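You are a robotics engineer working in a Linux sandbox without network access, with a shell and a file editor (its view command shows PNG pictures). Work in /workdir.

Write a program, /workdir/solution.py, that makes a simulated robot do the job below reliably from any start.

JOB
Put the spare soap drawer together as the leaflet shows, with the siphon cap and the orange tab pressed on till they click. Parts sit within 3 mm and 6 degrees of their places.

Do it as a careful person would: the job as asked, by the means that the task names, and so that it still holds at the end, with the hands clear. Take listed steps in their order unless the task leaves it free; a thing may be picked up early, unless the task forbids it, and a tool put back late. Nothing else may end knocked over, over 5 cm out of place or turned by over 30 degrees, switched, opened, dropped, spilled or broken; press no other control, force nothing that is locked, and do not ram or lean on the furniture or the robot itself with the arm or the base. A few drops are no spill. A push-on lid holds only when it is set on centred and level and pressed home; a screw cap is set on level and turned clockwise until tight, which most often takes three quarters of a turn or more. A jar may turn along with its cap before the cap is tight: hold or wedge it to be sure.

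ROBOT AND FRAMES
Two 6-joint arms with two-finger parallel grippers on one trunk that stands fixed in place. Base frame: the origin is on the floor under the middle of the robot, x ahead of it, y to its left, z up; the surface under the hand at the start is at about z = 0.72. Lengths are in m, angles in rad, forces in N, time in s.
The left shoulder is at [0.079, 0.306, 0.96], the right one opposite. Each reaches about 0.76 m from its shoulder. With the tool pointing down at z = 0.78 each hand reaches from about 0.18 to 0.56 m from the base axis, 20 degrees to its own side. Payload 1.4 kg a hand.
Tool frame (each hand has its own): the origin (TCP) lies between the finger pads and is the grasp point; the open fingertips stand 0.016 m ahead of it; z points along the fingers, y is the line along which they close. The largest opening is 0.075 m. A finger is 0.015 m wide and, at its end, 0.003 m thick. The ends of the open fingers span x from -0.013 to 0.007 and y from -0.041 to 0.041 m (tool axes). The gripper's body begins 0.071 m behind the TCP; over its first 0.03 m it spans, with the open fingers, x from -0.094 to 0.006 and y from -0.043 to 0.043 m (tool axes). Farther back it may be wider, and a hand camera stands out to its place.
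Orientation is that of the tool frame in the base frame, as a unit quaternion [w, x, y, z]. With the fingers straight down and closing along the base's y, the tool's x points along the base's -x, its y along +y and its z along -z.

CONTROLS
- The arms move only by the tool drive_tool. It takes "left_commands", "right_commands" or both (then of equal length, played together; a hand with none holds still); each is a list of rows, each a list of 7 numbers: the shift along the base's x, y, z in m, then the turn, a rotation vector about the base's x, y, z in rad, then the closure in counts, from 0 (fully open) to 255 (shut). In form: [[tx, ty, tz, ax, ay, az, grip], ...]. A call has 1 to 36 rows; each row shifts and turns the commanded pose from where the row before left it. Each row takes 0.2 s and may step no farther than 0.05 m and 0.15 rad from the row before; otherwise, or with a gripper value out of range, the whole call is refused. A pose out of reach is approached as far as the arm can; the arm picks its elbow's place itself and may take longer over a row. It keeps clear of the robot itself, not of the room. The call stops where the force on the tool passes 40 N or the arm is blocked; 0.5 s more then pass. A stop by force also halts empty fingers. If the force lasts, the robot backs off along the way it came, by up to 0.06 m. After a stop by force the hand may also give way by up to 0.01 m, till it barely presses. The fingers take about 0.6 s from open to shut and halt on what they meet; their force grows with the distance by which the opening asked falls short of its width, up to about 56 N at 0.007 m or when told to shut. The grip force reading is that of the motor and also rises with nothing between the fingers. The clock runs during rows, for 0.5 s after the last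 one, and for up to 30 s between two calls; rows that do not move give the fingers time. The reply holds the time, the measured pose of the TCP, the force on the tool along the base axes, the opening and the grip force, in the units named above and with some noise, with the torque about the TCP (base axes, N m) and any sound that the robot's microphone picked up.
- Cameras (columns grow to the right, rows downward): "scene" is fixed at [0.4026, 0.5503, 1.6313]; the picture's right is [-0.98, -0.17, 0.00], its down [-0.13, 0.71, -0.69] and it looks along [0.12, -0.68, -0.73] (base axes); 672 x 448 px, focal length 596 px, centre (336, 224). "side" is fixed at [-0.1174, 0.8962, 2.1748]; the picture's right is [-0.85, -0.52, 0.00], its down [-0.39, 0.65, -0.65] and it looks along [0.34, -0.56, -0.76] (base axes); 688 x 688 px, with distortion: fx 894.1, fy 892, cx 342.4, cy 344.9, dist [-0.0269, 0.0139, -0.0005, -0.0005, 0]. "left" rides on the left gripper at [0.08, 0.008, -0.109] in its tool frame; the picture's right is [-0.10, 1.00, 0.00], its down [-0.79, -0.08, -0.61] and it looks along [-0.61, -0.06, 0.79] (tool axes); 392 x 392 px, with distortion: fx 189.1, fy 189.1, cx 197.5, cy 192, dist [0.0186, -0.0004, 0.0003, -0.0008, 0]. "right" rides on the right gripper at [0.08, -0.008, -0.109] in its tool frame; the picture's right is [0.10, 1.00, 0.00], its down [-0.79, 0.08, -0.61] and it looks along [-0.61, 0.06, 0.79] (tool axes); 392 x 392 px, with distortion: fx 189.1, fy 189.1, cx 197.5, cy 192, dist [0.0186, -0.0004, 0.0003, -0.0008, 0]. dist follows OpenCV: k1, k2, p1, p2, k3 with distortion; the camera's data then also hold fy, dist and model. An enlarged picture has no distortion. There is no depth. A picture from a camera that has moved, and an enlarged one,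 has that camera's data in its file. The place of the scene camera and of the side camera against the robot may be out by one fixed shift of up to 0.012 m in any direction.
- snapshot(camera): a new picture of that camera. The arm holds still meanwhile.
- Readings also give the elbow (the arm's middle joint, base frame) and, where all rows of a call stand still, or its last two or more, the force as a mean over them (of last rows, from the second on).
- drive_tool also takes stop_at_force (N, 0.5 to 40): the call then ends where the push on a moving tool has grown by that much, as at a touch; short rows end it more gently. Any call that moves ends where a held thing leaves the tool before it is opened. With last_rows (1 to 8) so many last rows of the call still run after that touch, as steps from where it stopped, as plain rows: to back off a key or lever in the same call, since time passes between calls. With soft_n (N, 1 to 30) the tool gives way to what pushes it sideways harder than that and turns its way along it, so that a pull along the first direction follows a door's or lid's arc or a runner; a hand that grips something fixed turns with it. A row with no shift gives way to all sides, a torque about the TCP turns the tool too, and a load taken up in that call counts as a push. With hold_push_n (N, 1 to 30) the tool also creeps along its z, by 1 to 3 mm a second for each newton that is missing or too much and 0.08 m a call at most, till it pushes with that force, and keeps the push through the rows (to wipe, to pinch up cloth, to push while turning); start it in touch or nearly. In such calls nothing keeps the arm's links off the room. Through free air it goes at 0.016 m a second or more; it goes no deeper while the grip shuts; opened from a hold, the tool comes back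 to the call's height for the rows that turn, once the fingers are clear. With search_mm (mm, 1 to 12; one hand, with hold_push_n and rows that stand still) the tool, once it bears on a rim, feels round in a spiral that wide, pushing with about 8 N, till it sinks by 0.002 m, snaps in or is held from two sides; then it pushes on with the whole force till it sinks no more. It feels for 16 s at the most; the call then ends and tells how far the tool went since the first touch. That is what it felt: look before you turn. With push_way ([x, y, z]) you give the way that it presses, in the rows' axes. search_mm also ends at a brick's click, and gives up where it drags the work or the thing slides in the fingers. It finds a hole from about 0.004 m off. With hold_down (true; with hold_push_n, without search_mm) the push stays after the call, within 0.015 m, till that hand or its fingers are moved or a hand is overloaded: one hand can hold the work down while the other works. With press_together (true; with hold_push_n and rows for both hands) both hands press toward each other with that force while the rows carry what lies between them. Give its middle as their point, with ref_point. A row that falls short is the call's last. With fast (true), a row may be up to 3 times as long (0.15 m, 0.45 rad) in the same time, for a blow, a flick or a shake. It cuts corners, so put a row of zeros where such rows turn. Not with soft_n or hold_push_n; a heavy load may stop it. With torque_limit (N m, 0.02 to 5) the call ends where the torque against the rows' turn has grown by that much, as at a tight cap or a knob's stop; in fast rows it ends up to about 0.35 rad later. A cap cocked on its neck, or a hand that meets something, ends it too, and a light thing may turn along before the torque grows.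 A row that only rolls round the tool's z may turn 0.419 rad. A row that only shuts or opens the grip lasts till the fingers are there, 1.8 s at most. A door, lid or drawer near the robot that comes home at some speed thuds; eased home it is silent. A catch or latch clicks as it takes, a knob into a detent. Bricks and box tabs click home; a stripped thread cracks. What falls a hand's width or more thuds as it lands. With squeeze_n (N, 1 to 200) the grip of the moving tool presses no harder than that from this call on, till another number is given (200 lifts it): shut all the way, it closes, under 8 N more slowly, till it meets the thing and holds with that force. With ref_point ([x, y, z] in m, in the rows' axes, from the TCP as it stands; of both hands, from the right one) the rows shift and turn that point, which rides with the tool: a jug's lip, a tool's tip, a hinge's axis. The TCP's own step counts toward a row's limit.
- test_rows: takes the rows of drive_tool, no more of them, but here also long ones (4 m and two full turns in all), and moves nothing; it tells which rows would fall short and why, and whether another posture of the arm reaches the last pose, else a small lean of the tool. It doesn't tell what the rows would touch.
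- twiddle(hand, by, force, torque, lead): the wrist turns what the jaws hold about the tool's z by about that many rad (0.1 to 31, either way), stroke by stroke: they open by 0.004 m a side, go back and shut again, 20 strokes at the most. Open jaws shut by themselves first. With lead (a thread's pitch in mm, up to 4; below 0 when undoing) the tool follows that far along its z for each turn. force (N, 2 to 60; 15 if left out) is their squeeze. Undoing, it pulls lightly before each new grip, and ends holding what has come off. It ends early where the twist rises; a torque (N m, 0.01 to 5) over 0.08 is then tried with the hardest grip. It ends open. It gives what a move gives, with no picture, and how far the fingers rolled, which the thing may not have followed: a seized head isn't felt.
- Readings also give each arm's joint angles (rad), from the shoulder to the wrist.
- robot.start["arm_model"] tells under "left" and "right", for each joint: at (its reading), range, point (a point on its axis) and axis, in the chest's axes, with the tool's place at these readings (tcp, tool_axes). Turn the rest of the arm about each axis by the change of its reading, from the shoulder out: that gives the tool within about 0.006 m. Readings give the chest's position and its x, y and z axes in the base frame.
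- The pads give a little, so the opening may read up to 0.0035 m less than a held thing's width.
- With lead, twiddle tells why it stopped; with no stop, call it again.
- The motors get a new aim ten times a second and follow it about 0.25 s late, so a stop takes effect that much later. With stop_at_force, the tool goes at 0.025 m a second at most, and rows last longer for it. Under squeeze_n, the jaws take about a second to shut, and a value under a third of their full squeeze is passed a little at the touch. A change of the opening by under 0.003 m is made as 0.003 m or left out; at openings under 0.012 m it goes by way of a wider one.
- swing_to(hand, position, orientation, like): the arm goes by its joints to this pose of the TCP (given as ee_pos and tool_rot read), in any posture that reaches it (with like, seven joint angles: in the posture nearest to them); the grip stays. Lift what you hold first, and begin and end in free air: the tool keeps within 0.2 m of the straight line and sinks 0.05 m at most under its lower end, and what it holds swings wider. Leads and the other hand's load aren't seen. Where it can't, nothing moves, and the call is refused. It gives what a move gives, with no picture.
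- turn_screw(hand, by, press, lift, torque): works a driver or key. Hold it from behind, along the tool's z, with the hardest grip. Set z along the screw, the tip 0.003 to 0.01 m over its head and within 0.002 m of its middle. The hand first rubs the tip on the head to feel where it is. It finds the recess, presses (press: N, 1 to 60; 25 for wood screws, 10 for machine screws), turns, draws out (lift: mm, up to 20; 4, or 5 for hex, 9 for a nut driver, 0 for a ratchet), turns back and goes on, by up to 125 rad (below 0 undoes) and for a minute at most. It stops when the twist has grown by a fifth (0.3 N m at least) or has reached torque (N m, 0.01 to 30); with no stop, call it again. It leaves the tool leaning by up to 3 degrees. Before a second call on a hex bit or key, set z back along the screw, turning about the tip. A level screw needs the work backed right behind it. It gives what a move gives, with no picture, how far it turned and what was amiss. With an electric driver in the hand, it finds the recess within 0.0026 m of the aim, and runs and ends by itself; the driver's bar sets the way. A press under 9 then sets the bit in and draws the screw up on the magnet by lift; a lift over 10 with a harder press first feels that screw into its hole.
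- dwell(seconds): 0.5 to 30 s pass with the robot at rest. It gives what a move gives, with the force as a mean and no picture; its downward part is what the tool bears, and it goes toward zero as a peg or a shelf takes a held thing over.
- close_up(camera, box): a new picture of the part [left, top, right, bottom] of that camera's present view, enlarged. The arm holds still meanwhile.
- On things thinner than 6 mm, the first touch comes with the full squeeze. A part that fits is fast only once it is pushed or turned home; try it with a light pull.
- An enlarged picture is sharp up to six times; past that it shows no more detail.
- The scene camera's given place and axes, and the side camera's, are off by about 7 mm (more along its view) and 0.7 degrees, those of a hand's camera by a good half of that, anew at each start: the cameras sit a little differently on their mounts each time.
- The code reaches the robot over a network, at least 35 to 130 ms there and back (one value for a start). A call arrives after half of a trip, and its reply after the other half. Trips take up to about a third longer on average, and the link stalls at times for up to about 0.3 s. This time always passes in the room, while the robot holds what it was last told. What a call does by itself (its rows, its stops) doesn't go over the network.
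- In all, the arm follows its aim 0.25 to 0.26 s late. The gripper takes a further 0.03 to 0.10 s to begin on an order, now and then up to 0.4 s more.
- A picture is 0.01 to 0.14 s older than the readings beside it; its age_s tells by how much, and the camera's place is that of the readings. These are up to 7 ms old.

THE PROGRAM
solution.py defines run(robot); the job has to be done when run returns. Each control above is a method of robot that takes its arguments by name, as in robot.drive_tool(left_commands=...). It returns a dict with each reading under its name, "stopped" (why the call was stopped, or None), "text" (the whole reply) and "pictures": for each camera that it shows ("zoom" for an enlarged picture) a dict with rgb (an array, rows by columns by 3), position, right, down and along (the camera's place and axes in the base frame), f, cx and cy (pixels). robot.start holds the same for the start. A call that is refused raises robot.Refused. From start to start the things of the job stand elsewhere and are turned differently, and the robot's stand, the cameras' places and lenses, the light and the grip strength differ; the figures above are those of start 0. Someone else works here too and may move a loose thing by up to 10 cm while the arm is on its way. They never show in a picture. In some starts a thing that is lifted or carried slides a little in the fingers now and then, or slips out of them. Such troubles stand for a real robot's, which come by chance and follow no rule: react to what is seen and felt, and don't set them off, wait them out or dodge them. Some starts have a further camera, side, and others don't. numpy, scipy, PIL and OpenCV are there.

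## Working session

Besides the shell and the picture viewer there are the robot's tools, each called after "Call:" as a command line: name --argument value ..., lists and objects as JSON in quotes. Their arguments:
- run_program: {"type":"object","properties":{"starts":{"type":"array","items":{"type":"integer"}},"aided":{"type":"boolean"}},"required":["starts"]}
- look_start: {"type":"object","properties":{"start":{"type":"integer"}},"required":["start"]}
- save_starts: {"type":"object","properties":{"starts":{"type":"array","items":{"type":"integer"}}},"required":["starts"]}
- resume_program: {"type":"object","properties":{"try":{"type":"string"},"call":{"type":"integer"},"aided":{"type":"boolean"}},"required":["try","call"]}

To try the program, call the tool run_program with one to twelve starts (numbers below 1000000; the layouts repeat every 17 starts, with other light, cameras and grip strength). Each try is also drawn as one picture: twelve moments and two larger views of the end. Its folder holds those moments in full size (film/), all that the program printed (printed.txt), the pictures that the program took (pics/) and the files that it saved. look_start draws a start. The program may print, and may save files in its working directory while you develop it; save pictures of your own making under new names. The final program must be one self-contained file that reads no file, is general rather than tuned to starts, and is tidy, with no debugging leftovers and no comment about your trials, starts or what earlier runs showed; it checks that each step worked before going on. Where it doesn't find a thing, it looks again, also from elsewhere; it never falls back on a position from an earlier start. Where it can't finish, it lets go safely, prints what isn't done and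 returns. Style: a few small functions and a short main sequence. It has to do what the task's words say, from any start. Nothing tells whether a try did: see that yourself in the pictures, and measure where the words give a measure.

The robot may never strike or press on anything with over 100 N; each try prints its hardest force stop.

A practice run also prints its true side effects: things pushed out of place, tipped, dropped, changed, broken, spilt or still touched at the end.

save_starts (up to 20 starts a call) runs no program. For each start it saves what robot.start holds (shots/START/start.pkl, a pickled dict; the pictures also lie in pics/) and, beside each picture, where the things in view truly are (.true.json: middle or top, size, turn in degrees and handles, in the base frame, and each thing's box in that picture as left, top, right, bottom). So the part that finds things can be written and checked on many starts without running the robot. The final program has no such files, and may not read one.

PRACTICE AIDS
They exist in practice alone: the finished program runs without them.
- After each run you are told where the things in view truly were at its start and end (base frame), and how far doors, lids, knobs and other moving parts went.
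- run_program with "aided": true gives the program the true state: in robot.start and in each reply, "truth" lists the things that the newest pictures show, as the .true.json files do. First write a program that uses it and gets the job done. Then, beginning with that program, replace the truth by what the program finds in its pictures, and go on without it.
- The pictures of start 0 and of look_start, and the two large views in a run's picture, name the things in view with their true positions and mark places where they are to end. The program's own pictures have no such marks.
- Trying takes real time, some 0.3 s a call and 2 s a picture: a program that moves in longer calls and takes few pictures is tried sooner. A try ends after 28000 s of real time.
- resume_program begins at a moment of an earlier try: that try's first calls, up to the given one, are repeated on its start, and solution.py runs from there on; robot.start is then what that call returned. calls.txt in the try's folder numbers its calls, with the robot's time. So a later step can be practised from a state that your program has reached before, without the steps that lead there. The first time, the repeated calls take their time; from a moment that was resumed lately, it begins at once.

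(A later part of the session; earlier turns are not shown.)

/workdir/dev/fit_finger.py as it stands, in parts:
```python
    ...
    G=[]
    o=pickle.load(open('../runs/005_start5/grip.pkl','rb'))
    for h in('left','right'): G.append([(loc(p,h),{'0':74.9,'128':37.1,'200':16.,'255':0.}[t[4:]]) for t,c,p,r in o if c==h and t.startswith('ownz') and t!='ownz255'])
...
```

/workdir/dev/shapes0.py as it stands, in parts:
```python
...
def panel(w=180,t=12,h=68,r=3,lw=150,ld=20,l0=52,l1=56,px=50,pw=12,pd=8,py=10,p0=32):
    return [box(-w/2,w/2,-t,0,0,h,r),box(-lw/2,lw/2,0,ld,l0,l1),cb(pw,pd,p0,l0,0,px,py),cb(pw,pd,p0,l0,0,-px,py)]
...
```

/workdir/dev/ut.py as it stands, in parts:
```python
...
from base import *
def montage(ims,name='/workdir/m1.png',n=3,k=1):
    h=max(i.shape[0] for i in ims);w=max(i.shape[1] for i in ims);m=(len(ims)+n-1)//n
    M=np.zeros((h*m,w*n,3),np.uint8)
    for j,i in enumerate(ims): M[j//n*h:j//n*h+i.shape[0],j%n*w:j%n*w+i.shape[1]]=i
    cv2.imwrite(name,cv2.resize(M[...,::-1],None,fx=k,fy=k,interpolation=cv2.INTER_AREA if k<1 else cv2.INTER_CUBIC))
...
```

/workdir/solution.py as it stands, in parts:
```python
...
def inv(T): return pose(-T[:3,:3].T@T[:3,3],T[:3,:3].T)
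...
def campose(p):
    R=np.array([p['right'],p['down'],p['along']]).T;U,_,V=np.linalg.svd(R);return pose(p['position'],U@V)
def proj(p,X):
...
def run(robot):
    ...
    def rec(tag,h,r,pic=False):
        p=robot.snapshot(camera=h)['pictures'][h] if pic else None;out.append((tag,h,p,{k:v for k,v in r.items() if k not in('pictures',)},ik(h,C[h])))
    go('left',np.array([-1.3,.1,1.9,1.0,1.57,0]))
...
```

```bash
cd /workdir
cat > build.sh <<'E'
#!/bin/bash
cd /workdir; python3 - "$@" <<'P'
import glob,sys
fs=sorted(glob.glob('src/*.py'))+sys.argv[1:]
open('solution.py','w').write('\n\n'.join(open(f).read() for f in fs))
P
E
chmod +x build.sh
cat > src/1_geometry.py <<'E'
"""Puts the spare soap drawer together: gate, sieve, cup, siphon cap, grid, tab, front panel.

Lengths are in mm and poses are 4x4 matrices. The world frame is that of the drawer body
as first seen: origin under its middle, x to its right, y towards its back, z up.
"""
from collections import namedtuple
from functools import lru_cache

import cv2
import numpy as np
from numpy.lib.stride_tricks import sliding_window_view
from numpy.linalg import inv, norm
from scipy.optimize import least_squares
from scipy.spatial.transform import Rotation

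X, Y, Z = AXES = np.eye(3)
DEG = np.pi / 180
BOARD_TOP = 729.0


class Trouble(Exception):
    """A step did not work out."""


# ---------------------------------------------------------------- poses

def shift(x=0.0, y=0.0, z=0.0):
    place = np.stack(np.broadcast_arrays(x, y, z), -1)
    pose = np.tile(np.eye(4), place.shape[:-1] + (1, 1))
    pose[..., :3, 3] = place
    return pose


def turn(axis, angle):
    pose = np.tile(np.eye(4), np.shape(angle) + (1, 1))
    vectors = np.reshape(angle, (-1, 1)) * axis
    pose[..., :3, :3] = Rotation.from_rotvec(vectors).as_matrix().reshape(np.shape(angle) + (3, 3))
    return pose


def moved(pose, points):
    """Points given in a frame, seen from outside it; a stack of poses gives a stack of results."""
    result = np.atleast_2d(points) @ np.swapaxes(pose[..., :3, :3], -1, -2) + pose[..., None, :3, 3]
    return result if np.ndim(points) > 1 else result[..., 0, :]


def nudged(pose, twist):
    """The pose shifted by twist[:3] and turned about its own origin by twist[3:]."""
    result = shift(*(pose[:3, 3] + twist[:3]))
    result[:3, :3] = Rotation.from_rotvec(twist[3:]).as_matrix() @ pose[:3, :3]
    return result


def gap(start, end):
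    """The twist that nudges start onto end."""
    rotation = Rotation.from_matrix(end[..., :3, :3] @ np.swapaxes(start[..., :3, :3], -1, -2))
    return np.concatenate([end[..., :3, 3] - start[..., :3, 3], rotation.as_rotvec()], -1)


def frame(place, right, down, along):
    u, _, v = np.linalg.svd(np.transpose([right, down, along]))
    pose = shift(*place)
    pose[:3, :3] = u @ v
    return pose


def unit(vectors):
    return vectors / (norm(vectors, axis=-1, keepdims=True) + 1e-12)
E
cat > src/2_shapes.py <<'E'
# ---------------------------------------------------------------- shapes

Solid = namedtuple("Solid", "edges planes corners")
SAMPLE_STEP = 2.0


def edge(start, end, face_a, face_b, radius=0.0):
    """Samples of an edge, each: point, direction, normals of its two faces, rounding radius."""
    count = max(1, int(norm(end - start) / SAMPLE_STEP + 0.37))
    points = start + np.outer((np.arange(count) + 0.5) / count, end - start)
    return np.c_[points, np.tile(np.r_[unit(end - start), face_a, face_b, radius], (count, 1))]


def frustum(low, high, radius=0.0, ends=(True, True)):
    """The solid between two level rectangles, each given as (z, x0, x1, y0, y1)."""
    inset = radius * np.array([[1, 1, -1, 1, -1], [-1, 1, -1, 1, -1]])
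    lo, hi = (np.array([[r[i], r[j], r[0]] for i, j in ((2, 4), (1, 4), (1, 3), (2, 3))])
              for r in np.array([low, high], float) + inset)
    sides = unit(np.cross(np.roll(lo, -1, 0) - lo, hi - lo))
    edges = [edge(lo[i], hi[i], sides[i], sides[i - 1], radius) for i in range(4)]
    for ring, face, wanted in zip((lo, hi), (-Z, Z), ends):
        edges += [edge(ring[i], ring[(i + 1) % 4], sides[i], face, radius) for i in range(4) if wanted]
    normals, corners = np.vstack([sides, sides, Z, -Z]), np.vstack([lo, hi])
    planes = np.c_[normals, (corners @ normals.T).max(0) + 0.7 * radius]
    return Solid(np.vstack(edges), planes, corners + radius * np.sign(corners - corners.mean(0)))


def box(x0, x1, y0, y1, z0, z1, radius=0.0):
    return frustum((z0, x0, x1, y0, y1), (z1, x0, x1, y0, y1), radius)


def block(width, depth, z0, z1, radius=0.0, x=0.0, y=0.0):
    return box(x - width / 2, x + width / 2, y - depth / 2, y + depth / 2, z0, z1, radius)


def wedge(width, depth, z0, z1, flare, x=0.0, y=0.0, ends=(True, True)):
    """A block whose lower end is smaller by flare = (in x, in y) on each side."""
    top = np.array([z1, x - width / 2, x + width / 2, y - depth / 2, y + depth / 2])
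    return frustum(top + [z0 - z1, flare[0], -flare[0], flare[1], -flare[1]], top, ends=ends)


def tub(width, depth, z0, z1, wall):
    x, y = (width - wall) / 2, (depth - wall) / 2
    return ([block(wall, depth, z0, z1, x=side * x) for side in (-1, 1)]
            + [block(width - 2 * wall, wall, z0, z1, y=side * y) for side in (-1, 1)])


def rod(radius, z0, z1, x=0.0, y=0.0, rounding=0.0, bore=0.0):
    """An upright cylinder, with a rounded top and a bore from below if asked."""
    angles = np.arange(24) * np.pi / 12
    out, one = np.c_[np.cos(angles), np.sin(angles), 0 * angles], np.ones((24, 1))
    foot, head = np.array([x, y, z0], float), np.array([x, y, z1 - rounding], float)
    edges = [edge(foot, head, a, b, radius) for a in (X, -X) for b in (Y, -Y)]
    rings = [(foot, radius, -Z, 1, 0), (head, radius - rounding, Z, 1, rounding)]
    for centre, size, face, side, soft in rings + [(foot, bore, -Z, -1, 0)] * (bore > 0):
        edges.append(np.c_[centre + size * out, np.cross(Z, out), one * face, side * out, one * soft])
    normals = np.vstack([out[::3], Z, -Z])
    limits = np.r_[out[::3] @ foot + 0.9 * radius, z1 - 0.3 * rounding, -z0]
    corners = np.vstack([foot + radius * out[::3], head + rounding * Z + radius * out[::3]])
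    return Solid(np.vstack(edges), np.c_[normals, limits], corners)


class Shape:
    """A union of convex solids that knows which of its edges show from where."""

    def __init__(self, solids):
        self.solids = solids
        self.planes = np.array([solid.planes for solid in solids])
        self.corners = np.vstack([solid.corners for solid in solids])
        self.middle = (self.corners.min(0) + self.corners.max(0)) / 2
        self.size = norm(np.ptp(self.corners, axis=0))
        edges = np.vstack([solid.edges[~self.buried(solid.edges, k)] for k, solid in enumerate(solids)])
        self.points, self.ways, self.face_a, self.face_b, self.radii = np.split(edges, [3, 6, 9, 12], 1)

    def buried(self, edges, owner):
        """Which edge samples vanish in a joint with another solid."""
        others = np.delete(self.planes, owner, 0)
        a, b = edges[:, 6:9], edges[:, 9:12]
        surface = edges[:, :3] + 0.75 * edges[:, 12:] * (a + b)
        probes = np.array([surface + 0.05 * way for way in (a - b, b - a, a + b)])
        return (np.einsum("pnk,sfk->pnsf", probes, others[..., :3]) < others[..., 3]).all(3).any((0, 2))

    def hides(self, points, eye):
        at_points = np.tensordot(points, self.planes[..., :3], (1, 2)) - self.planes[..., 3]
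        fall = at_points - (self.planes[..., :3] @ eye - self.planes[..., 3]) + 1e-9
        crossing = at_points / fall
        enter, leave = np.where(fall > 0, crossing, 0).max(2), np.where(fall < 0, crossing, 1).min(2)
        return (enter.clip(0) < leave.clip(None, 1)).any(1)

    def outline(self, eye, stride=1):
        """Visible edge points, their directions, and points on the surface just inside them."""
        points, ways, a, b, radii = (v[::stride] for v in (self.points, self.ways, self.face_a,
                                                           self.face_b, self.radii))
        sight, sine = unit(eye - points), radii / norm(eye - points, axis=1, keepdims=True)
        out = unit(np.cross(ways, sight))
        out *= np.where((out * (a + b)).sum(1, keepdims=True) < 0, -1, 1)
        facing_a, facing_b = (a * sight).sum(1), (b * sight).sum(1)
        points = points + radii * (out * np.sqrt(1 - sine.clip(0, 1) ** 2) + sine * sight)
        shown = np.where(radii[:, 0] > 0, facing_a * facing_b < 0, np.maximum(facing_a, facing_b) > 0.03)
        shown[shown] = ~self.hides((points + 0.2 * (a + b))[shown], eye)
        return points[shown], ways[shown], (points - 2.5 * out)[shown]


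def body_solids():
    walls = [(-80, -77, -75, 95), (77, 80, -75, 95), (-77, 77, 92, 95), (-22, -18.5, -75, 92),
             (31.5, 35, -75, 92), (-18.5, 31.5, 16, 92), (35, 77, 38, 41), (-80, 80, -95, -89.3),
             (-80, 80, -80.7, -75), (-80, -56.3, -89.3, -80.7), (-43.7, 43.7, -89.3, -80.7),
             (56.3, 80, -89.3, -80.7)]
    ribs = [block(4, 3, 3, 48, x=x, y=y) for x in (-75, -24) for y in (16.15, 23.85)]
    stub = wedge(8, 14, 50, 58, (-1.25, -1.25), 6.5, 62)
    return [box(*wall, 0.7, 50) for wall in walls] + ribs + [stub, box(-77, 77, -75, 92, 0.7, 3)]


def gate_solids():
    return [block(53.8, 4, 0, 48), block(26, 12, 47, 61, 2)]


def sieve_solids():
    return tub(40.8, 49.8, 2.4, 44, 2.3) + [wedge(40.8, 49.8, 0, 2.4, (2.4, 2.4)),
                                            block(36.2, 6, 2.4, 50), block(24, 12, 50, 63, 2)]


def cup_solids():
    return tub(48.8, 89.8, 1.8, 56, 2.8) + [wedge(48.8, 89.8, 0, 1.8, (1.8, 1.8)),
                                            rod(4, 6, 36, y=16, rounding=1.5), rod(7.6, 1.8, 6, y=16)]


def cap_solids():
    return [rod(8, 0, 41, rounding=2, bore=4.3)]


def grid_solids():
    bars = [block(width, 90, 5.4, 9, x=x) for width, x in ((7, -21), (15, 0), (7, 21))]
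    spans = ((-45, -34.5), (-29.5, -24.5), (-19.5, 19.5), (24.5, 29.5), (34.5, 45))
    webs = [box(x - 5, x + 5, y0, y1, 5.4, 9) for x in (-12.5, 12.5) for y0, y1 in spans]
    return bars + webs + [block(12, 32, 7, 22, 2)]


def tab_solids():
    return [block(28, 38, 0, 9), block(28, 38, 7, 14, 1.5)]


def panel_solids():
    pegs = [block(12, 8, 31, 49, x=x, y=10) for x in (-50, 50)]
    return [box(-90, 90, -14, 0, 0, 68, 3), box(-70, 70, 0, 20, 49, 53)] + pegs


FINGER = np.array([(-55, -95, 6.6, 3.4, 25.1), (-40, -54.8, 6.1, 2.7, 19.5),
                   (-11.7, -28.7, 6.3, 0.7, 7.3), (15.2, -6, 5.6, 0, 3)])


@lru_cache(64)
def fingers(opening):
    """Both fingers in the tool frame. FINGER lists cross sections: z, x0, x1, inner y, outer y."""
    one = FINGER + [0, 0, 0, opening / 2, opening / 2]
    other = one[:, [0, 1, 2, 4, 3]] * [1, 1, 1, -1, -1]
    return Shape([frustum(f[k], f[k + 1], ends=(False, k == 2)) for f in (one, other) for k in range(3)])
E
cat > src/3_vision.py <<'E'
# ---------------------------------------------------------------- pictures

class View:
    """A picture, its camera's pose in the world, and the (shape, pose) pairs that may hide things."""

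    def __init__(self, picture, pose, screens=(), scale=1.0):
        self.picture, self.pose, self.screens = picture, pose, list(screens)
        rgb = cv2.resize(picture["rgb"].astype(np.float32), None, fx=scale, fy=scale,
                         interpolation=cv2.INTER_AREA)
        self.image = cv2.GaussianBlur(rgb + 12, (0, 0), 0.7)
        self.size = np.array(self.image.shape[1::-1])
        self.focal = scale * np.array([picture["f"], picture.get("fy", picture["f"])])
        self.centre = scale * np.array([picture["cx"], picture["cy"]])
        self.lens = picture.get("dist", np.zeros(5))
        self.maps = {}

    def project(self, points):
        local = moved(inv(self.pose), np.atleast_2d(points))
        x, y = (local[:, :2] / local[:, 2:].clip(1)).clip(-2, 2).T
        k1, k2, p1, p2, k3 = self.lens
        r2 = x * x + y * y
        radial = 1 + r2 * (k1 + r2 * (k2 + r2 * k3))
        return self.centre + self.focal * np.c_[x * radial + 2 * p1 * x * y + p2 * (r2 + 2 * x * x),
                                                y * radial + 2 * p2 * x * y + p1 * (r2 + 2 * y * y)]

    def shows(self, points, margin=4):
        pixels = self.project(points)
        return ((pixels > margin) & (pixels < self.size - margin)).all(1)

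    def zoom_at(self, point):
        """Pixels per mm at a point."""
        return self.focal[0] / max(20.0, moved(inv(self.pose), point)[2])

    def clear(self, points, shape):
        """Which points are in the picture and not hidden by any other shape."""
        free = self.shows(points)
        for screen, pose in self.screens:
            if screen is not shape:
                back = inv(pose)
                free[free] = ~screen.hides(moved(back, points[free]), moved(back, self.pose[:3, 3]))
        return free

    def edges_near(self, pixels, normals, sigma):
        """Offset along each normal to the likeliest edge, and that edge's contrast."""
        steps = np.arange(-int(2.5 * sigma) - 2, int(2.5 * sigma) + 2.01, 0.5)
        line = pixels[:, None] + steps[:, None] * normals[:, None] - 0.5
        along = normals[:, None, ::-1] * [-1, 1]
        profile = np.mean([cv2.remap(self.image, (line + k * along).astype(np.float32), None,
                                     cv2.INTER_LINEAR, borderMode=cv2.BORDER_REPLICATE)
                           for k in range(-2, 3)], 0)
        rise = profile[:, 2:] - profile[:, :-2]
        slope = np.sqrt(rise.mean(2) ** 2 + 9 * rise.var(2))
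        before, here, after = slope[:, :-2], slope[:, 1:-1], slope[:, 2:]
        contrast = here / profile[:, 2:-2].mean(2) * ((here > before) & (here >= after))
        best = (np.sqrt(contrast) * np.exp(-0.5 * (steps[2:-2] / sigma) ** 2)).argmax(1)
        pick = np.arange(len(pixels)), best
        fine = (before - after)[pick] / ((before - 2 * here + after)[pick] - 1e-9)
        return steps[2:-2][best] + 0.25 * fine.clip(-1, 1), contrast[pick]

    def edge_maps(self):
        """Edge strength for eight directions."""
        if "edges" not in self.maps:
            log = cv2.GaussianBlur(np.log(self.image), (0, 0), 0.6)
            dx, dy = cv2.Sobel(log, -1, 1, 0) / 8, cv2.Sobel(log, -1, 0, 1) / 8
            slopes = np.array([norm(dx * np.cos(a) + dy * np.sin(a), axis=2)
                               for a in np.arange(8) * np.pi / 8], np.float32)
            pure = (slopes - 1.5 * np.roll(slopes, 4, 0)).clip(0)
            self.maps["edges"] = np.array([cv2.GaussianBlur(m / (m + 0.04), (0, 0), 1.0) for m in pure])
        return self.maps["edges"]


def reported_pose(picture):
    return frame(1000 * np.array(picture["position"]), picture["right"], picture["down"], picture["along"])


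def seen_edges(view, shape, pose):
    """The shape's edge points that the view should show, and their normals in the picture."""
    points, ways, _ = shape.outline(moved(inv(pose), view.pose[:3, 3]))
    spots = moved(pose, points)
    run = view.project(moved(pose, points + ways)) - view.project(spots)
    keep = view.clear(spots, shape) & (norm(run, axis=1) > 0.25 * view.zoom_at(moved(pose, shape.middle)))
    return points[keep], unit(run[keep, ::-1] * [1, -1])


Fit = namedtuple("Fit", "pose score count")


def fit(shape, pose, views, reach=3.0, spread=(20, 20, 20, 0.1, 0.1, 0.3)):
    """Pulls the shape's edges onto those in the pictures, from up to about twice `reach` mm off."""
    start, stiffness = pose, np.diag(1 / np.array(spread, float) ** 2)
    score = count = 0
    for sigma in np.r_[np.geomspace(reach, 0.3, 3 + int(2 * np.log2(reach / 0.3))), 0.3]:
        matches = [match(view, shape, pose, sigma) for view in views]
        matches = [m for m in matches if m]
        if not matches:
            return Fit(pose, 0.0, 0)
        for _ in range(3):
            miss, slopes, trust = map(np.concatenate, zip(*(m(pose) for m in matches)))
            weight = 0.3 * trust / (1 + 4 * miss ** 2)
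            pose = nudged(pose, -np.linalg.solve(slopes.T @ (weight[:, None] * slopes) + stiffness,
                                                 slopes.T @ (weight * miss) + stiffness @ gap(start, pose)))
        score, count = np.mean(trust * (abs(miss) < 1)), len(miss)
    return Fit(pose, score, count)


def match(view, shape, pose, sigma):
    """Pairs edge points with picture edges; gives a function of the pose: misses, slopes, trust."""
    points, normals = seen_edges(view, shape, pose)
    if len(points) < 8:
        return None
    sigma = max(1.0, sigma * view.zoom_at(moved(pose, shape.middle)))
    pixels = view.project(moved(pose, points))
    offsets, contrast = view.edges_near(pixels, normals, sigma)

    def misses(trial):
        spots = moved(trial, points)
        at = [((view.project(spots + step) - pixels) * normals).sum(1) for step in (0, *AXES * 0.01)]
        push = (np.transpose(at[1:]) - at[0][:, None]) / 0.01
        slopes = np.c_[push, np.cross(spots - trial[:3, 3], push)]
        return (at[0] - offsets) / sigma, slopes / sigma, contrast / (contrast + 0.02)
    return misses


def slide(view, shape, pose, radius, colour=None):
    """Slides the outline over the picture; gives the best score and the pose, kept at its height."""
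    points, ways, inner = shape.outline(moved(inv(pose), view.pose[:3, 3]), len(shape.points) // 300 + 1)
    middle = moved(pose, shape.middle)
    reach = int(radius * view.zoom_at(middle)) + 1
    pixels = view.project(moved(pose, points))
    run = view.project(moved(pose, points + ways)) - pixels
    bins = np.round(np.arctan2(run[:, 0], -run[:, 1]) * 8 / np.pi).astype(int) % 8
    scores = windows(view, "edges", bins, pixels, reach)
    if colour:
        scores = scores * windows(view, colour, 0, view.project(moved(pose, inner[::3])), reach)
    row, column = np.unravel_index(scores.argmax(), scores.shape)
    target = view.project(middle)[0] + [column - reach, row - reach]
    place = middle
    for _ in range(3):
        here, east, north = view.project([place, place + X, place + Y])
        place = place + np.r_[np.linalg.lstsq(np.c_[east - here, north - here], target - here)[0], 0]
    return scores.max(), shift(*(place - middle)) @ pose


def windows(view, kind, layers, pixels, reach):
    """The mean of a map's square neighbourhoods round the given pixels."""
    if (kind, reach) not in view.maps:
        maps = view.edge_maps() if kind == "edges" else colour_map(view, kind)[None]
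        rim = (2 * reach + 1,) * 2
        view.maps[kind, reach] = sliding_window_view(np.pad(maps, ((0, 0), rim, rim)), rim, (1, 2))
    x, y = (pixels + reach + 1).clip(0, view.size + 2 * reach + 1).astype(int).T
    return view.maps[kind, reach][layers, y, x].mean(0)
E
cat > dev/lib.py <<'E'
import glob,pickle,json,time,sys,os
for _f in sorted(glob.glob('/workdir/src/*.py')): exec(compile(open(_f).read(),_f,'exec'))
np.set_printoptions(precision=2,suppress=True,linewidth=190)
def montage(ims,name='/workdir/m1.png',n=3,k=1):
    h=max(i.shape[0] for i in ims);w=max(i.shape[1] for i in ims);m=(len(ims)+n-1)//n
    M=np.zeros((h*m,w*n,3),np.uint8)
    for j,i in enumerate(ims): M[j//n*h:j//n*h+i.shape[0],j%n*w:j%n*w+i.shape[1]]=i
    cv2.imwrite(name,cv2.resize(M[...,::-1],None,fx=k,fy=k,interpolation=cv2.INTER_AREA if k<1 else cv2.INTER_CUBIC))
def gam(i,g=.7): return (255*(i/255.)**g).astype(np.uint8)
def draw(v,items,k=1,col=(255,0,0),text=None):
    im=cv2.resize(gam(v.picture['rgb']),None,fx=k,fy=k,interpolation=cv2.INTER_CUBIC)
    for sh,T in items:
        for u in v.project(moved(T,seen_edges(v,sh,T)[0]))*k-.5: cv2.circle(im,(int(u[0]*16),int(u[1]*16)),12,col,-1,cv2.LINE_AA,4)
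    if text: cv2.putText(im,text,(4,16),0,.5,(255,255,0),1)
    return im
def truth(s):
    d={}
    for f in glob.glob(f'/workdir/shots/{s}/pics/*.true.json'):
        for t in json.load(open(f))['things']: d[t['name'].split()[-1]]=t
    g=d['gate'];B=shift(*g['centre'][:2]*np.array([1e3,1e3]),729)@turn(Z,g['yaw']*DEG)@shift(170,-220.5)@turn(Z,-90*DEG)
    if 'body' in d: B[:2,3]=np.array(d['body']['centre'][:2])*1e3
    out={}
    for k,t in d.items():
        if k in('gate','sieve','cup','cap','grid','tab','panel'):
            T=shift(t['centre'][0]*1e3,t['centre'][1]*1e3,729)@turn(Z,t['yaw']*DEG)
            if k=='panel': T=T@shift(0,-3)
            if k=='cap': T=T@shift(0,0,t['centre'][2]*1e3-729)@turn(Y,90*DEG)@shift(0,0,-20.5)
            out[k]=inv(B)@T
    return B,out,d
def start(s): return pickle.load(open(f'/workdir/shots/{s}/start.pkl','rb'))
E
cat > /tmp/a.py <<'E'
exec(open('/workdir/dev/lib.py').read())
BODY=Shape(body_solids());ims=[];cal={}
for s in range(17):
    st=start(s);B,P,_=truth(s)
    for c in('scene','side'):
        p=st['pictures'][c];v=View(p,inv(B)@reported_pose(p));t=time.time()
        sc,T=max((slide(v,BODY,turn(Z,a*DEG),40) for a in(-2,0,2)),key=lambda a:a[0]);f=fit(BODY,T,[v],3,(20,20,10,.015,.015,.3))
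        print(s,c,round(sc,2),round(f.score,2),f.count,gap(np.eye(4),f.pose)*[1,1,1,57,57,57],round(time.time()-t,2));v.pose=inv(f.pose)@v.pose;cal[s,c]=v.pose
        if c=='side':
            xs,ys=np.meshgrid(np.arange(-520,520,2.),np.arange(260,-420,-2.));u=v.project(np.c_[xs.ravel(),ys.ravel(),0*xs.ravel()]).reshape(*xs.shape,2)-.5
            ims.append(gam(cv2.remap(p['rgb'],u.astype(np.float32),None,cv2.INTER_CUBIC)))
pickle.dump(cal,open('/tmp/cal.pkl','wb'))
montage(ims[:15],n=3)
E
python3 /tmp/a.py
```

```text
0 scene 0.55 0.79 1392 [ -1.76 -14.61   3.86  -0.38  -0.17   0.36] 0.38
0 side 0.54 0.78 1392 [ 1.52 -8.93  0.49  0.25  0.25  0.25] 0.46
1 scene 0.58 0.77 1400 [-1.85 -0.55  4.79  0.13 -0.14  0.31] 0.32
1 side 0.57 0.74 1398 [21.06 -0.21 10.19  0.39 -0.49  0.16] 0.39
2 scene 0.61 0.82 1280 [ -2.89 -15.56  -1.12   0.02  -0.32  -0.75] 0.31
2 side 0.28 0.45 1378 [-60.21 -10.16  -4.5   -1.44  -0.31  -2.42] 0.29
3 scene 0.6 0.87 1389 [ -1.91 -15.65  -8.36   0.15   0.38   0.08] 0.24
3 side 0.65 0.86 1381 [  1.42 -18.65   4.29  -0.07  -0.08  -0.41] 0.29
4 scene 0.57 0.88 1398 [-7.49 -4.63 13.77  0.17  0.51 -0.6 ] 0.21
4 side 0.63 0.86 1299 [-11.85   1.03  -1.2    0.1   -0.01  -0.4 ] 0.27
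5 scene 0.64 0.84 1274 [-10.15 -21.87  -0.71  -0.02   0.11  -1.05] 0.2
5 side 0.59 0.79 1415 [-12.14  -2.31   1.73   0.33   0.19  -0.32] 0.26
6 scene 0.6 0.85 1386 [-1.22 11.52 -7.   -0.24 -0.12  0.08] 0.21
6 side 0.6 0.85 1373 [ 6.    5.49 -1.29  0.07  0.54 -0.16] 0.26
7 scene 0.62 0.87 1291 [-3.31 -1.47  0.29 -0.18  0.22  0.35] 0.2
7 side 0.49 0.75 1392 [22.58 -2.67  0.04 -0.05 -0.26  0.16] 0.28
8 scene 0.54 0.83 1400 [-6.84 19.59  3.33  1.06  0.01 -0.21] 0.22
8 side 0.55 0.85 1400 [-14.75  -2.96  -1.68   0.18  -0.18   0.8 ] 0.28
9 scene 0.61 0.86 1287 [  5.21 -10.31   7.54  -0.13  -0.49  -0.17] 0.21
9 side 0.45 0.66 1392 [-4.86  7.26 -2.93  0.33  0.41  0.16] 0.29
10 scene 0.54 0.83 1390 [ 7.08  5.7   3.66 -0.06 -0.13  0.78] 0.22
10 side 0.61 0.84 1291 [-4.79 12.28  2.58  0.05 -0.08  0.78] 0.28
11 scene 0.56 0.85 1392 [ 0.6  24.55  2.99  1.02  0.06 -0.03] 0.22
11 side 0.62 0.79 1291 [11.47 -4.02  4.74 -0.18 -0.33 -0.83] 0.28
12 scene 0.62 0.81 1271 [ 9.44 17.24  1.94  0.41 -0.5   0.11] 0.22
12 side 0.4 0.62 1386 [19.04  5.71 -3.98  0.14 -0.26 -0.32] 0.28
13 scene 0.55 0.82 1390 [ 5.94  1.01 -1.88  0.13  0.52 -0.21] 0.22
13 side 0.64 0.82 1395 [10.78 12.    4.78 -0.13 -0.11  0.23] 0.29
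14 scene 0.52 0.8 1399 [-25.99   1.86  -9.27  -0.23   0.3    0.8 ] 0.24
14 side 0.61 0.86 1398 [-8.68  0.8  -1.79  0.46 -0.08  0.33] 0.31
15 scene 0.58 0.86 1397 [-6.58 -1.87 15.02 -0.13 -0.38 -0.75] 0.32
15 side 0.57 0.77 1382 [-5.73  6.27  1.82 -0.07 -0.13 -0.04] 0.42
16 scene 0.62 0.88 1391 [ 0.72  1.02  7.27  0.38 -0.23  0.09] 0.32
16 side 0.49 0.76 1390 [4.18 5.84 6.58 0.78 0.16 0.05] 0.4
```

View /workdir/m1.png

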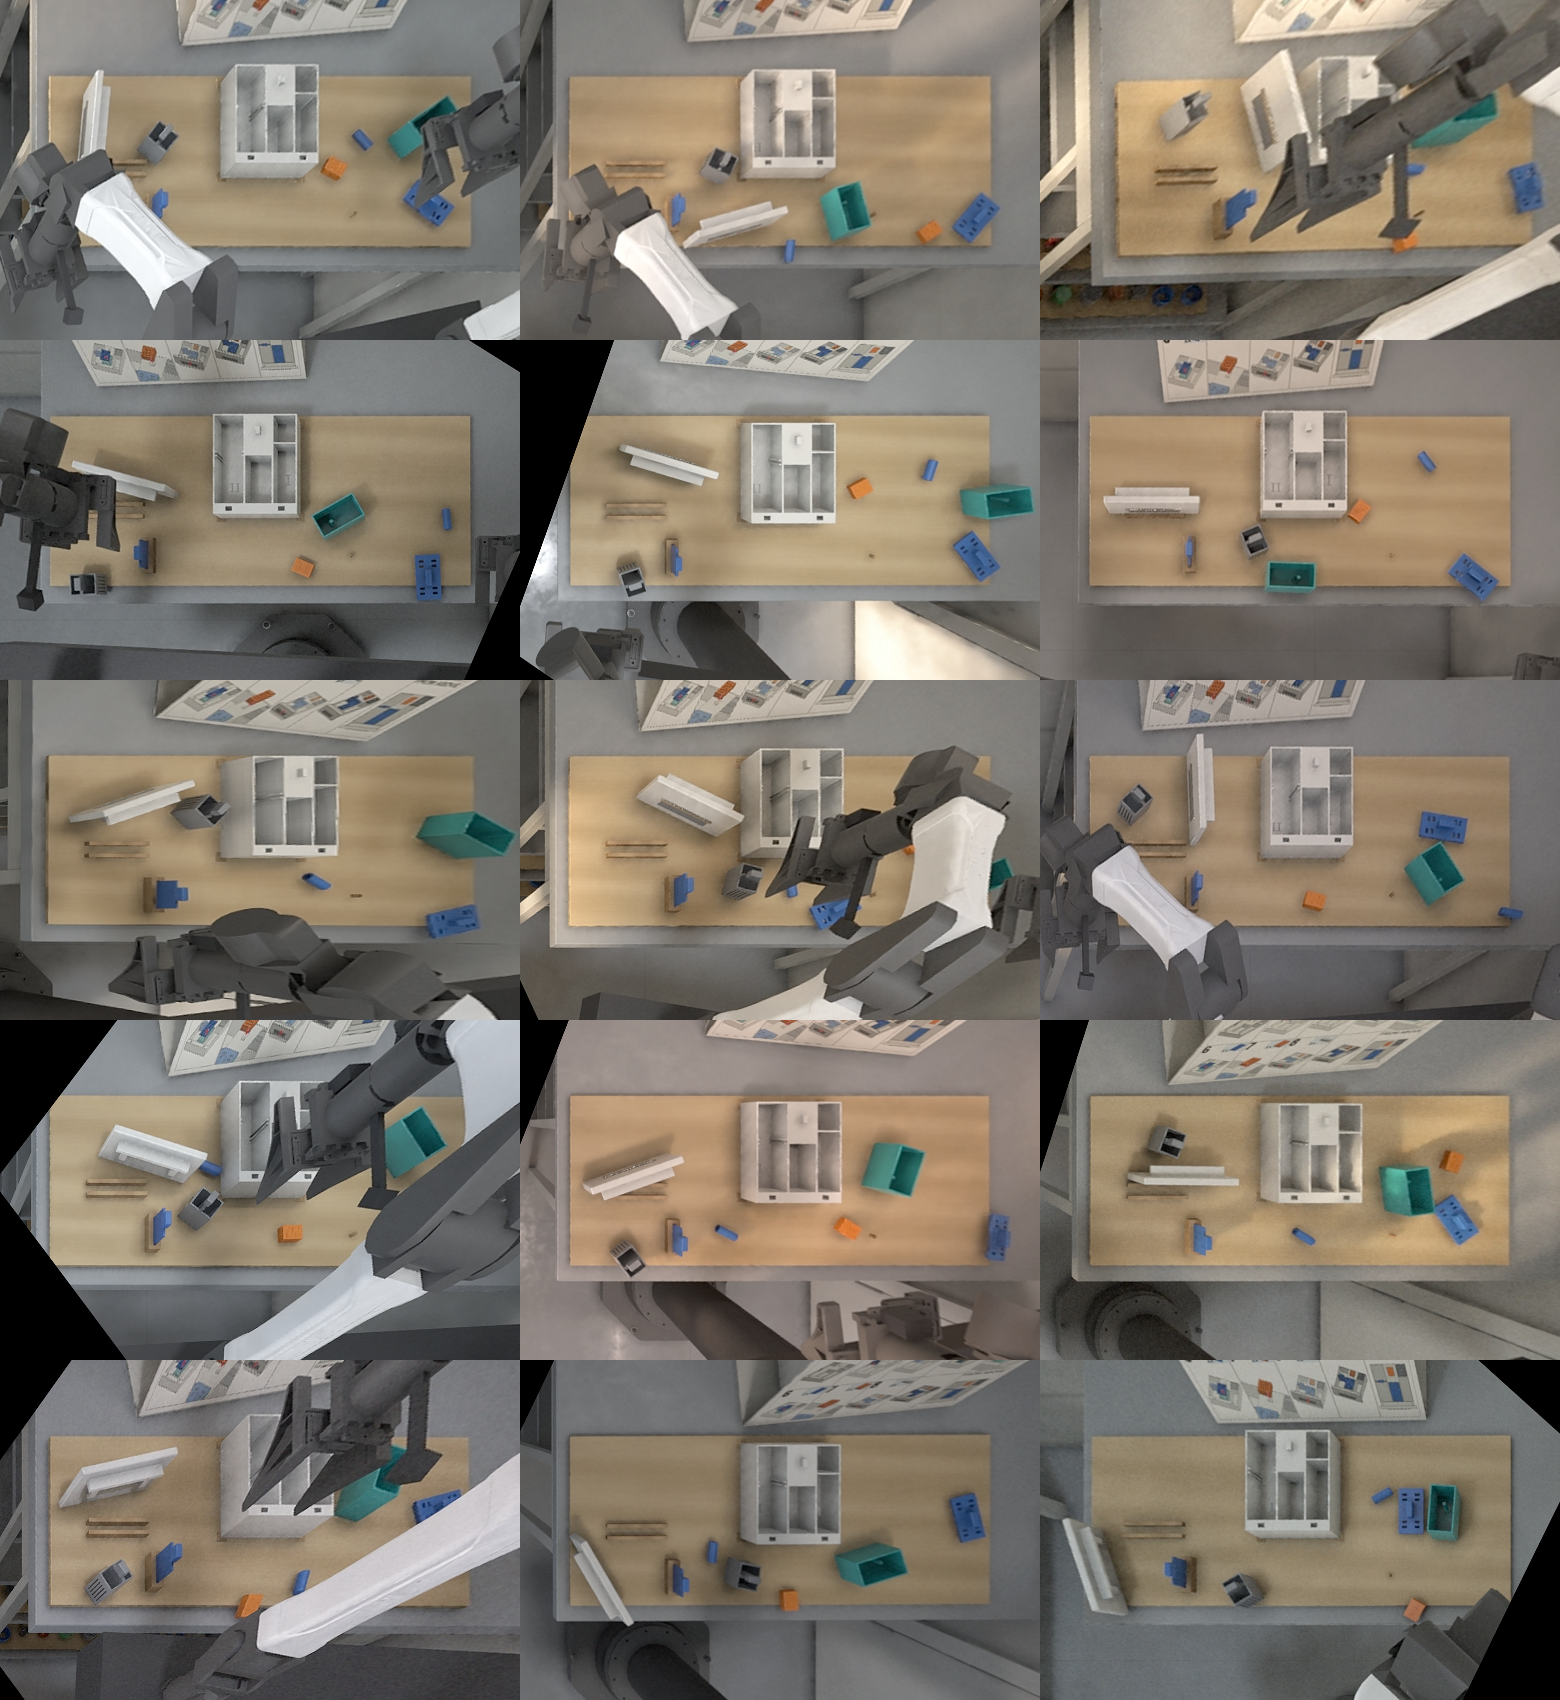

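```bash
cd /workdir; cat > /tmp/a.py <<'E'
exec(open('/workdir/dev/lib.py').read())
cal=pickle.load(open('/tmp/cal.pkl','rb'))
def ortho(v,x0,x1,y0,y1,z,k):
    xs,ys=np.meshgrid(np.arange(x0,x1,1/k),np.arange(y1,y0,-1/k));u=v.project(np.c_[xs.ravel(),ys.ravel(),z+0*xs.ravel()]).reshape(*xs.shape,2)-.5
    return cv2.remap(v.picture['rgb'],u.astype(np.float32),None,cv2.INTER_CUBIC)
V=[View(start(s)['pictures']['side'],cal[s,'side']) for s in(3,4,5,6,10,11,13,14,15,16,1,8)]
ims=[]
for (x0,x1,y0,y1),z in(((-380,-180,-280,-40),-9),((-380,-180,-280,-40),8),((-380,-180,-280,-40),16),((20,220,-280,-40),10)):
    im=gam(np.median([ortho(v,x0,x1,y0,y1,z,2.) for v in V],0))
    for x in range(x0,x1,20):
        for y in range(y0,y1,20): cv2.circle(im,((x-x0)*2,(y1-y)*2),1,(255,0,0) if x%100 or y%100 else (0,0,255),-1)
    ims.append(im)
montage(ims,n=4)
SH={k:Shape(globals()[k+'_solids']()) for k in('gate','sieve','cup','cap','grid','tab','panel','body')};C={};F={}
for s in range(17):
    st=start(s);B,P,_=truth(s);P['body']=np.eye(4)
    for c in('scene','side'):
        v=View(st['pictures'][c],cal[s,c],[(SH[k],T) for k,T in P.items()])
        def col(X): u=v.project(X).astype(int);return np.log(v.image[u[:,1],u[:,0]])
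        w=np.median(col([[x,y,50] for x in(-14,-10,22,26) for y in(25,35,45,80)]),0);row=[]
        for k,T in P.items():
            if k!='body':
                T=slide(v,SH[k],T,8)[1];f=fit(SH[k],T,[v],2,(5,5,2,.02,.02,.1));T=f.pose;F.setdefault(k,[]).append(f.score)
                if f.score<.55: continue
            X_=moved(T,SH[k].outline(moved(inv(T),v.pose[:3,3]))[2]);X_=X_[v.clear(X_,SH[k])]
            if len(X_)>5: C.setdefault(k,[]).append(col(X_)-w)
        X_=np.array([[x,y,0] for x in range(-400,400,40) for y in range(-200,100,40)],float);C.setdefault('wood',[]).append(np.median(col(X_[v.clear(X_,None)])-w,0)[None])
        X_=np.array([[x,y,-9] for x in range(-400,400,40) for y in (-245,130)],float);C.setdefault('table',[]).append(np.median(col(X_[v.clear(X_,None)])-w,0)[None])
        C.setdefault('white',[]).append(w[None])
for k,L in C.items():
    A=np.vstack(L);f=np.c_[A[:,0]-A[:,1],A[:,2]-A[:,1],A.mean(1)];print(k,len(L),*np.percentile(f,[2,20,50,80,98],0).T,np.sort(F.get(k,[0]))[::4])
E
python3 /tmp/a.py
```

```text
gate 28 [-0.42 -0.28 -0.09  0.15  0.21] [-0.3  -0.16  0.29  0.44  0.53] [-1.39 -1.12 -0.87 -0.65 -0.06] [0.35 0.53 0.58 0.63 0.67 0.69 0.74 0.77 0.82]
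sieve 33 [-0.06 -0.03 -0.    0.05  0.11] [-0.16 -0.06  0.02  0.06  0.09] [-1.46 -1.08 -0.82 -0.55  0.49] [0.27 0.7  0.71 0.72 0.74 0.76 0.79 0.81 0.84]
cup 30 [-1.13 -0.78 -0.57 -0.3  -0.01] [-0.15 -0.07 -0.01  0.02  0.05] [-1.57 -1.12 -0.87 -0.67  0.07] [0.36 0.64 0.78 0.8  0.82 0.84 0.85 0.87 0.89]
grid 27 [-0.54 -0.44 -0.33 -0.2   0.06] [0.01 0.37 0.47 0.53 0.59] [-1.28 -1.05 -0.93 -0.79 -0.59] [0.22 0.46 0.64 0.7  0.71 0.76 0.78 0.84 0.92]
panel 33 [-0.02 -0.01  0.    0.03  0.07] [-0.1  -0.04 -0.01  0.01  0.03] [-0.99 -0.43 -0.13  0.02  1.07] [0.44 0.74 0.77 0.81 0.84 0.85 0.86 0.89 0.91]
cap 24 [-0.39 -0.29 -0.2  -0.03  0.15] [-0.25  0.19  0.37  0.44  0.5 ] [-1.42 -1.12 -0.9  -0.74  0.62] [0.27 0.41 0.48 0.64 0.72 0.81 0.89 0.94 0.96]
tab 26 [0.21 0.46 0.52 0.58 0.64] [-0.84 -0.7  -0.59 -0.46 -0.14] [-1.49 -1.06 -0.74 -0.61 -0.13] [0.   0.39 0.59 0.69 0.75 0.79 0.84 0.87 0.92]
body 34 [-0.02 -0.01  0.    0.02  0.07] [-0.1  -0.03 -0.    0.01  0.03] [-0.97 -0.43 -0.19 -0.02  0.66] [0]
wood 34 [0.12 0.14 0.15 0.16 0.17] [-0.28 -0.27 -0.26 -0.25 -0.24] [-0.59 -0.54 -0.49 -0.4   0.41] [0]
table 34 [-0.05 -0.04 -0.03 -0.02 -0.01] [0.02 0.03 0.03 0.04 0.06] [-0.69 -0.61 -0.55 -0.44  0.43] [0]
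white 34 [-0.03 -0.    0.03  0.07  0.1 ] [-0.11 -0.08 -0.04 -0.02  0.01] [4.33 5.13 5.23 5.33 5.41] [0]
```

View /workdir/m1.png

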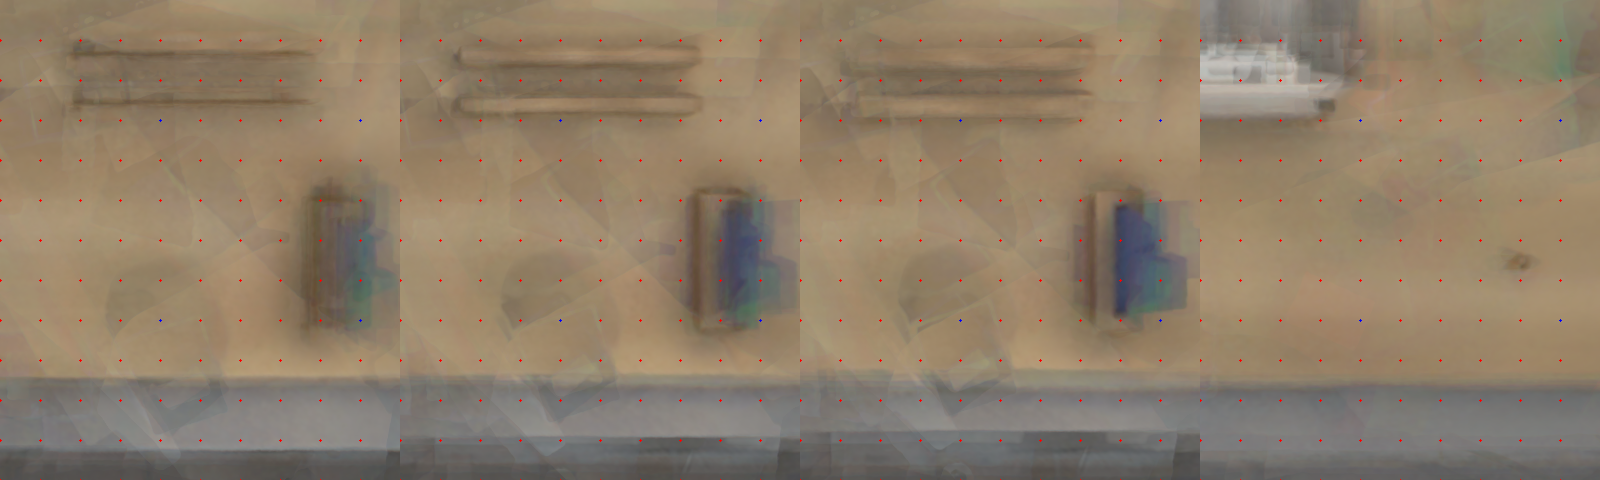

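```bash
cd /workdir; cat dev/exp2.py; cat > /tmp/a.py <<'E'
exec(open('/workdir/dev/lib.py').read())
o=pickle.load(open('runs/005_start5/grip.pkl','rb'));st=start(5)
for t,c,p,r in o[:6]+o[20:24]:
    base=[q for tt,cc,q,_ in o if cc==c and tt=='own0'][0] if c in('left','right') else st['pictures'][c]
    R=(inv(reported_pose(base))@reported_pose(p));print(t,c,p['f'],p['cx'],p['cy'],p['rgb'].shape,R[:3,:3].T.ravel().round(4).tolist(),base['f'],base['cx'],base['cy'],list(p.keys()), r)
print(o[0][2]['position'],o[0][2]['right'])
E
python3 /tmp/a.py
```

```text
def run(robot):
    r=robot.start;out=[]
    th={t['name']:t for t in r['truth']} if isinstance(r['truth'],list) else r['truth']
    print(th.keys())
    g=th['liquid gate'];a=np.radians(g['yaw'])
    B=np.array(g['centre'])+rz(a)@[.171,-.219,0]
    tg={k.split()[-1]:np.array(t['centre']) for k,t in th.items() if 'board' not in k and 'door' not in k}
    tg['body']=B
    for cam in ['scene','side']:
        if cam not in r['pictures']: continue
        p=r['pictures'][cam];H,W=p['rgb'].shape[:2]
        for k,c in tg.items():
            u=proj(p,c)[0];d=np.linalg.norm(c-p['position'])
            hh=max(H/12,{'body':.125,'panel':.09}.get(k,.055)*p['f']/d);hw=hh*W/H
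            if not(0<u[0]<W and 0<u[1]<H): continue
            u=np.clip(u,[hw,hh],[W-hw,H-hh])
            z=robot.close_up(camera=cam,box=[int(u[0]-hw),int(u[1]-hh),int(u[0]+hw),int(u[1]+hh)])['pictures']['zoom']
            out.append((cam,k,z))
    pickle.dump((th,out),open('zooms.pkl','wb'))
own0 left 189.1 197.5 192.0 (392, 392, 3) [1.0, -0.0, -0.0, -0.0, 1.0, 0.0, -0.0, -0.0, 1.0] 189.1 197.5 192.0 ['position', 'right', 'down', 'along', 'f', 'cx', 'cy', 'fy', 'dist', 'model', 'age_s', 'rgb'] {'stopped': None, 'taken': ''}
ownz0 left 372.5 196.6 180.6 (392, 392, 3) [1.0, 0.0, -0.0, -0.0, 1.0, -0.0, 0.0, 0.0, 1.0] 189.1 197.5 192.0 ['position', 'right', 'down', 'along', 'f', 'cx', 'cy', 'age_s', 'rgb'] {'stopped': None, '1.97 times; it has an f, cx and cy of its own': ''}
own0 right 189.1 197.5 192.0 (392, 392, 3) [1.0, 0.0, -0.0, -0.0, 1.0, -0.0, -0.0, 0.0, 1.0] 189.1 197.5 192.0 ['position', 'right', 'down', 'along', 'f', 'cx', 'cy', 'fy', 'dist', 'model', 'age_s', 'rgb'] {'stopped': None, 'taken': ''}
ownz0 right 372.5 196.6 180.6 (392, 392, 3) [1.0, 0.0, -0.0, -0.0, 1.0, -0.0, -0.0, 0.0, 1.0] 189.1 197.5 192.0 ['position', 'right', 'down', 'along', 'f', 'cx', 'cy', 'age_s', 'rgb'] {'stopped': None, '1.97 times; it has an f, cx and cy of its own': ''}
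a0 scene 2188.2 195.6 504.9 (448, 672, 3) [1.0, -0.0, -0.0, 0.0, 1.0, -0.0, 0.0, -0.0, 1.0] 615.4 336.0 224.0 ['position', 'right', 'down', 'along', 'f', 'cx', 'cy', 'age_s', 'rgb'] {'stopped': None, '3.56 times; it has an f, cx and cy of its own': ''}
a0 side 2978.0 104.9 465.5 (688, 688, 3) [1.0, 0.0, -0.0, 0.0, 1.0, 0.0, -0.0, -0.0, 1.0] 526.1 342.4 344.9 ['position', 'right', 'down', 'along', 'f', 'cx', 'cy', 'age_s', 'rgb'] {'stopped': None, '5.66 times; it has an f, cx and cy of its own': ''}
b1.2 scene 2154.0 231.0 498.8 (448, 672, 3) [1.0, -0.0, -0.0, 0.0, 1.0, -0.0, 0.0, -0.0, 1.0] 615.4 336.0 224.0 ['position', 'right', 'down', 'along', 'f', 'cx', 'cy', 'age_s', 'rgb'] {'stopped': None, '3.50 times; it has an f, cx and cy of its own': ''}
b1.2 side 2980.0 150.3 505.4 (688, 688, 3) [1.0, 0.0, -0.0, 0.0, 1.0, 0.0, -0.0, -0.0, 1.0] 526.1 342.4 344.9 ['position', 'right', 'down', 'along', 'f', 'cx', 'cy', 'age_s', 'rgb'] {'stopped': None, '5.66 times; it has an f, cx and cy of its own': ''}
b2.1 scene 2165.3 200.5 482.6 (448, 672, 3) [1.0, -0.0, -0.0, 0.0, 1.0, -0.0, 0.0, -0.0, 1.0] 615.4 336.0 224.0 ['position', 'right', 'down', 'along', 'f', 'cx', 'cy', 'age_s', 'rgb'] {'stopped': None, '3.52 times; it has an f, cx and cy of its own': ''}
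b2.1 side 3004.2 134.6 457.9 (688, 688, 3) [1.0, 0.0, -0.0, 0.0, 1.0, 0.0, -0.0, -0.0, 1.0] 526.1 342.4 344.9 ['position', 'right', 'down', 'along', 'f', 'cx', 'cy', 'age_s', 'rgb'] {'stopped': None, '5.71 times; it has an f, cx and cy of its own': ''}
[0.12 0.51 1.06] [ 0.1   1.   -0.01]
```

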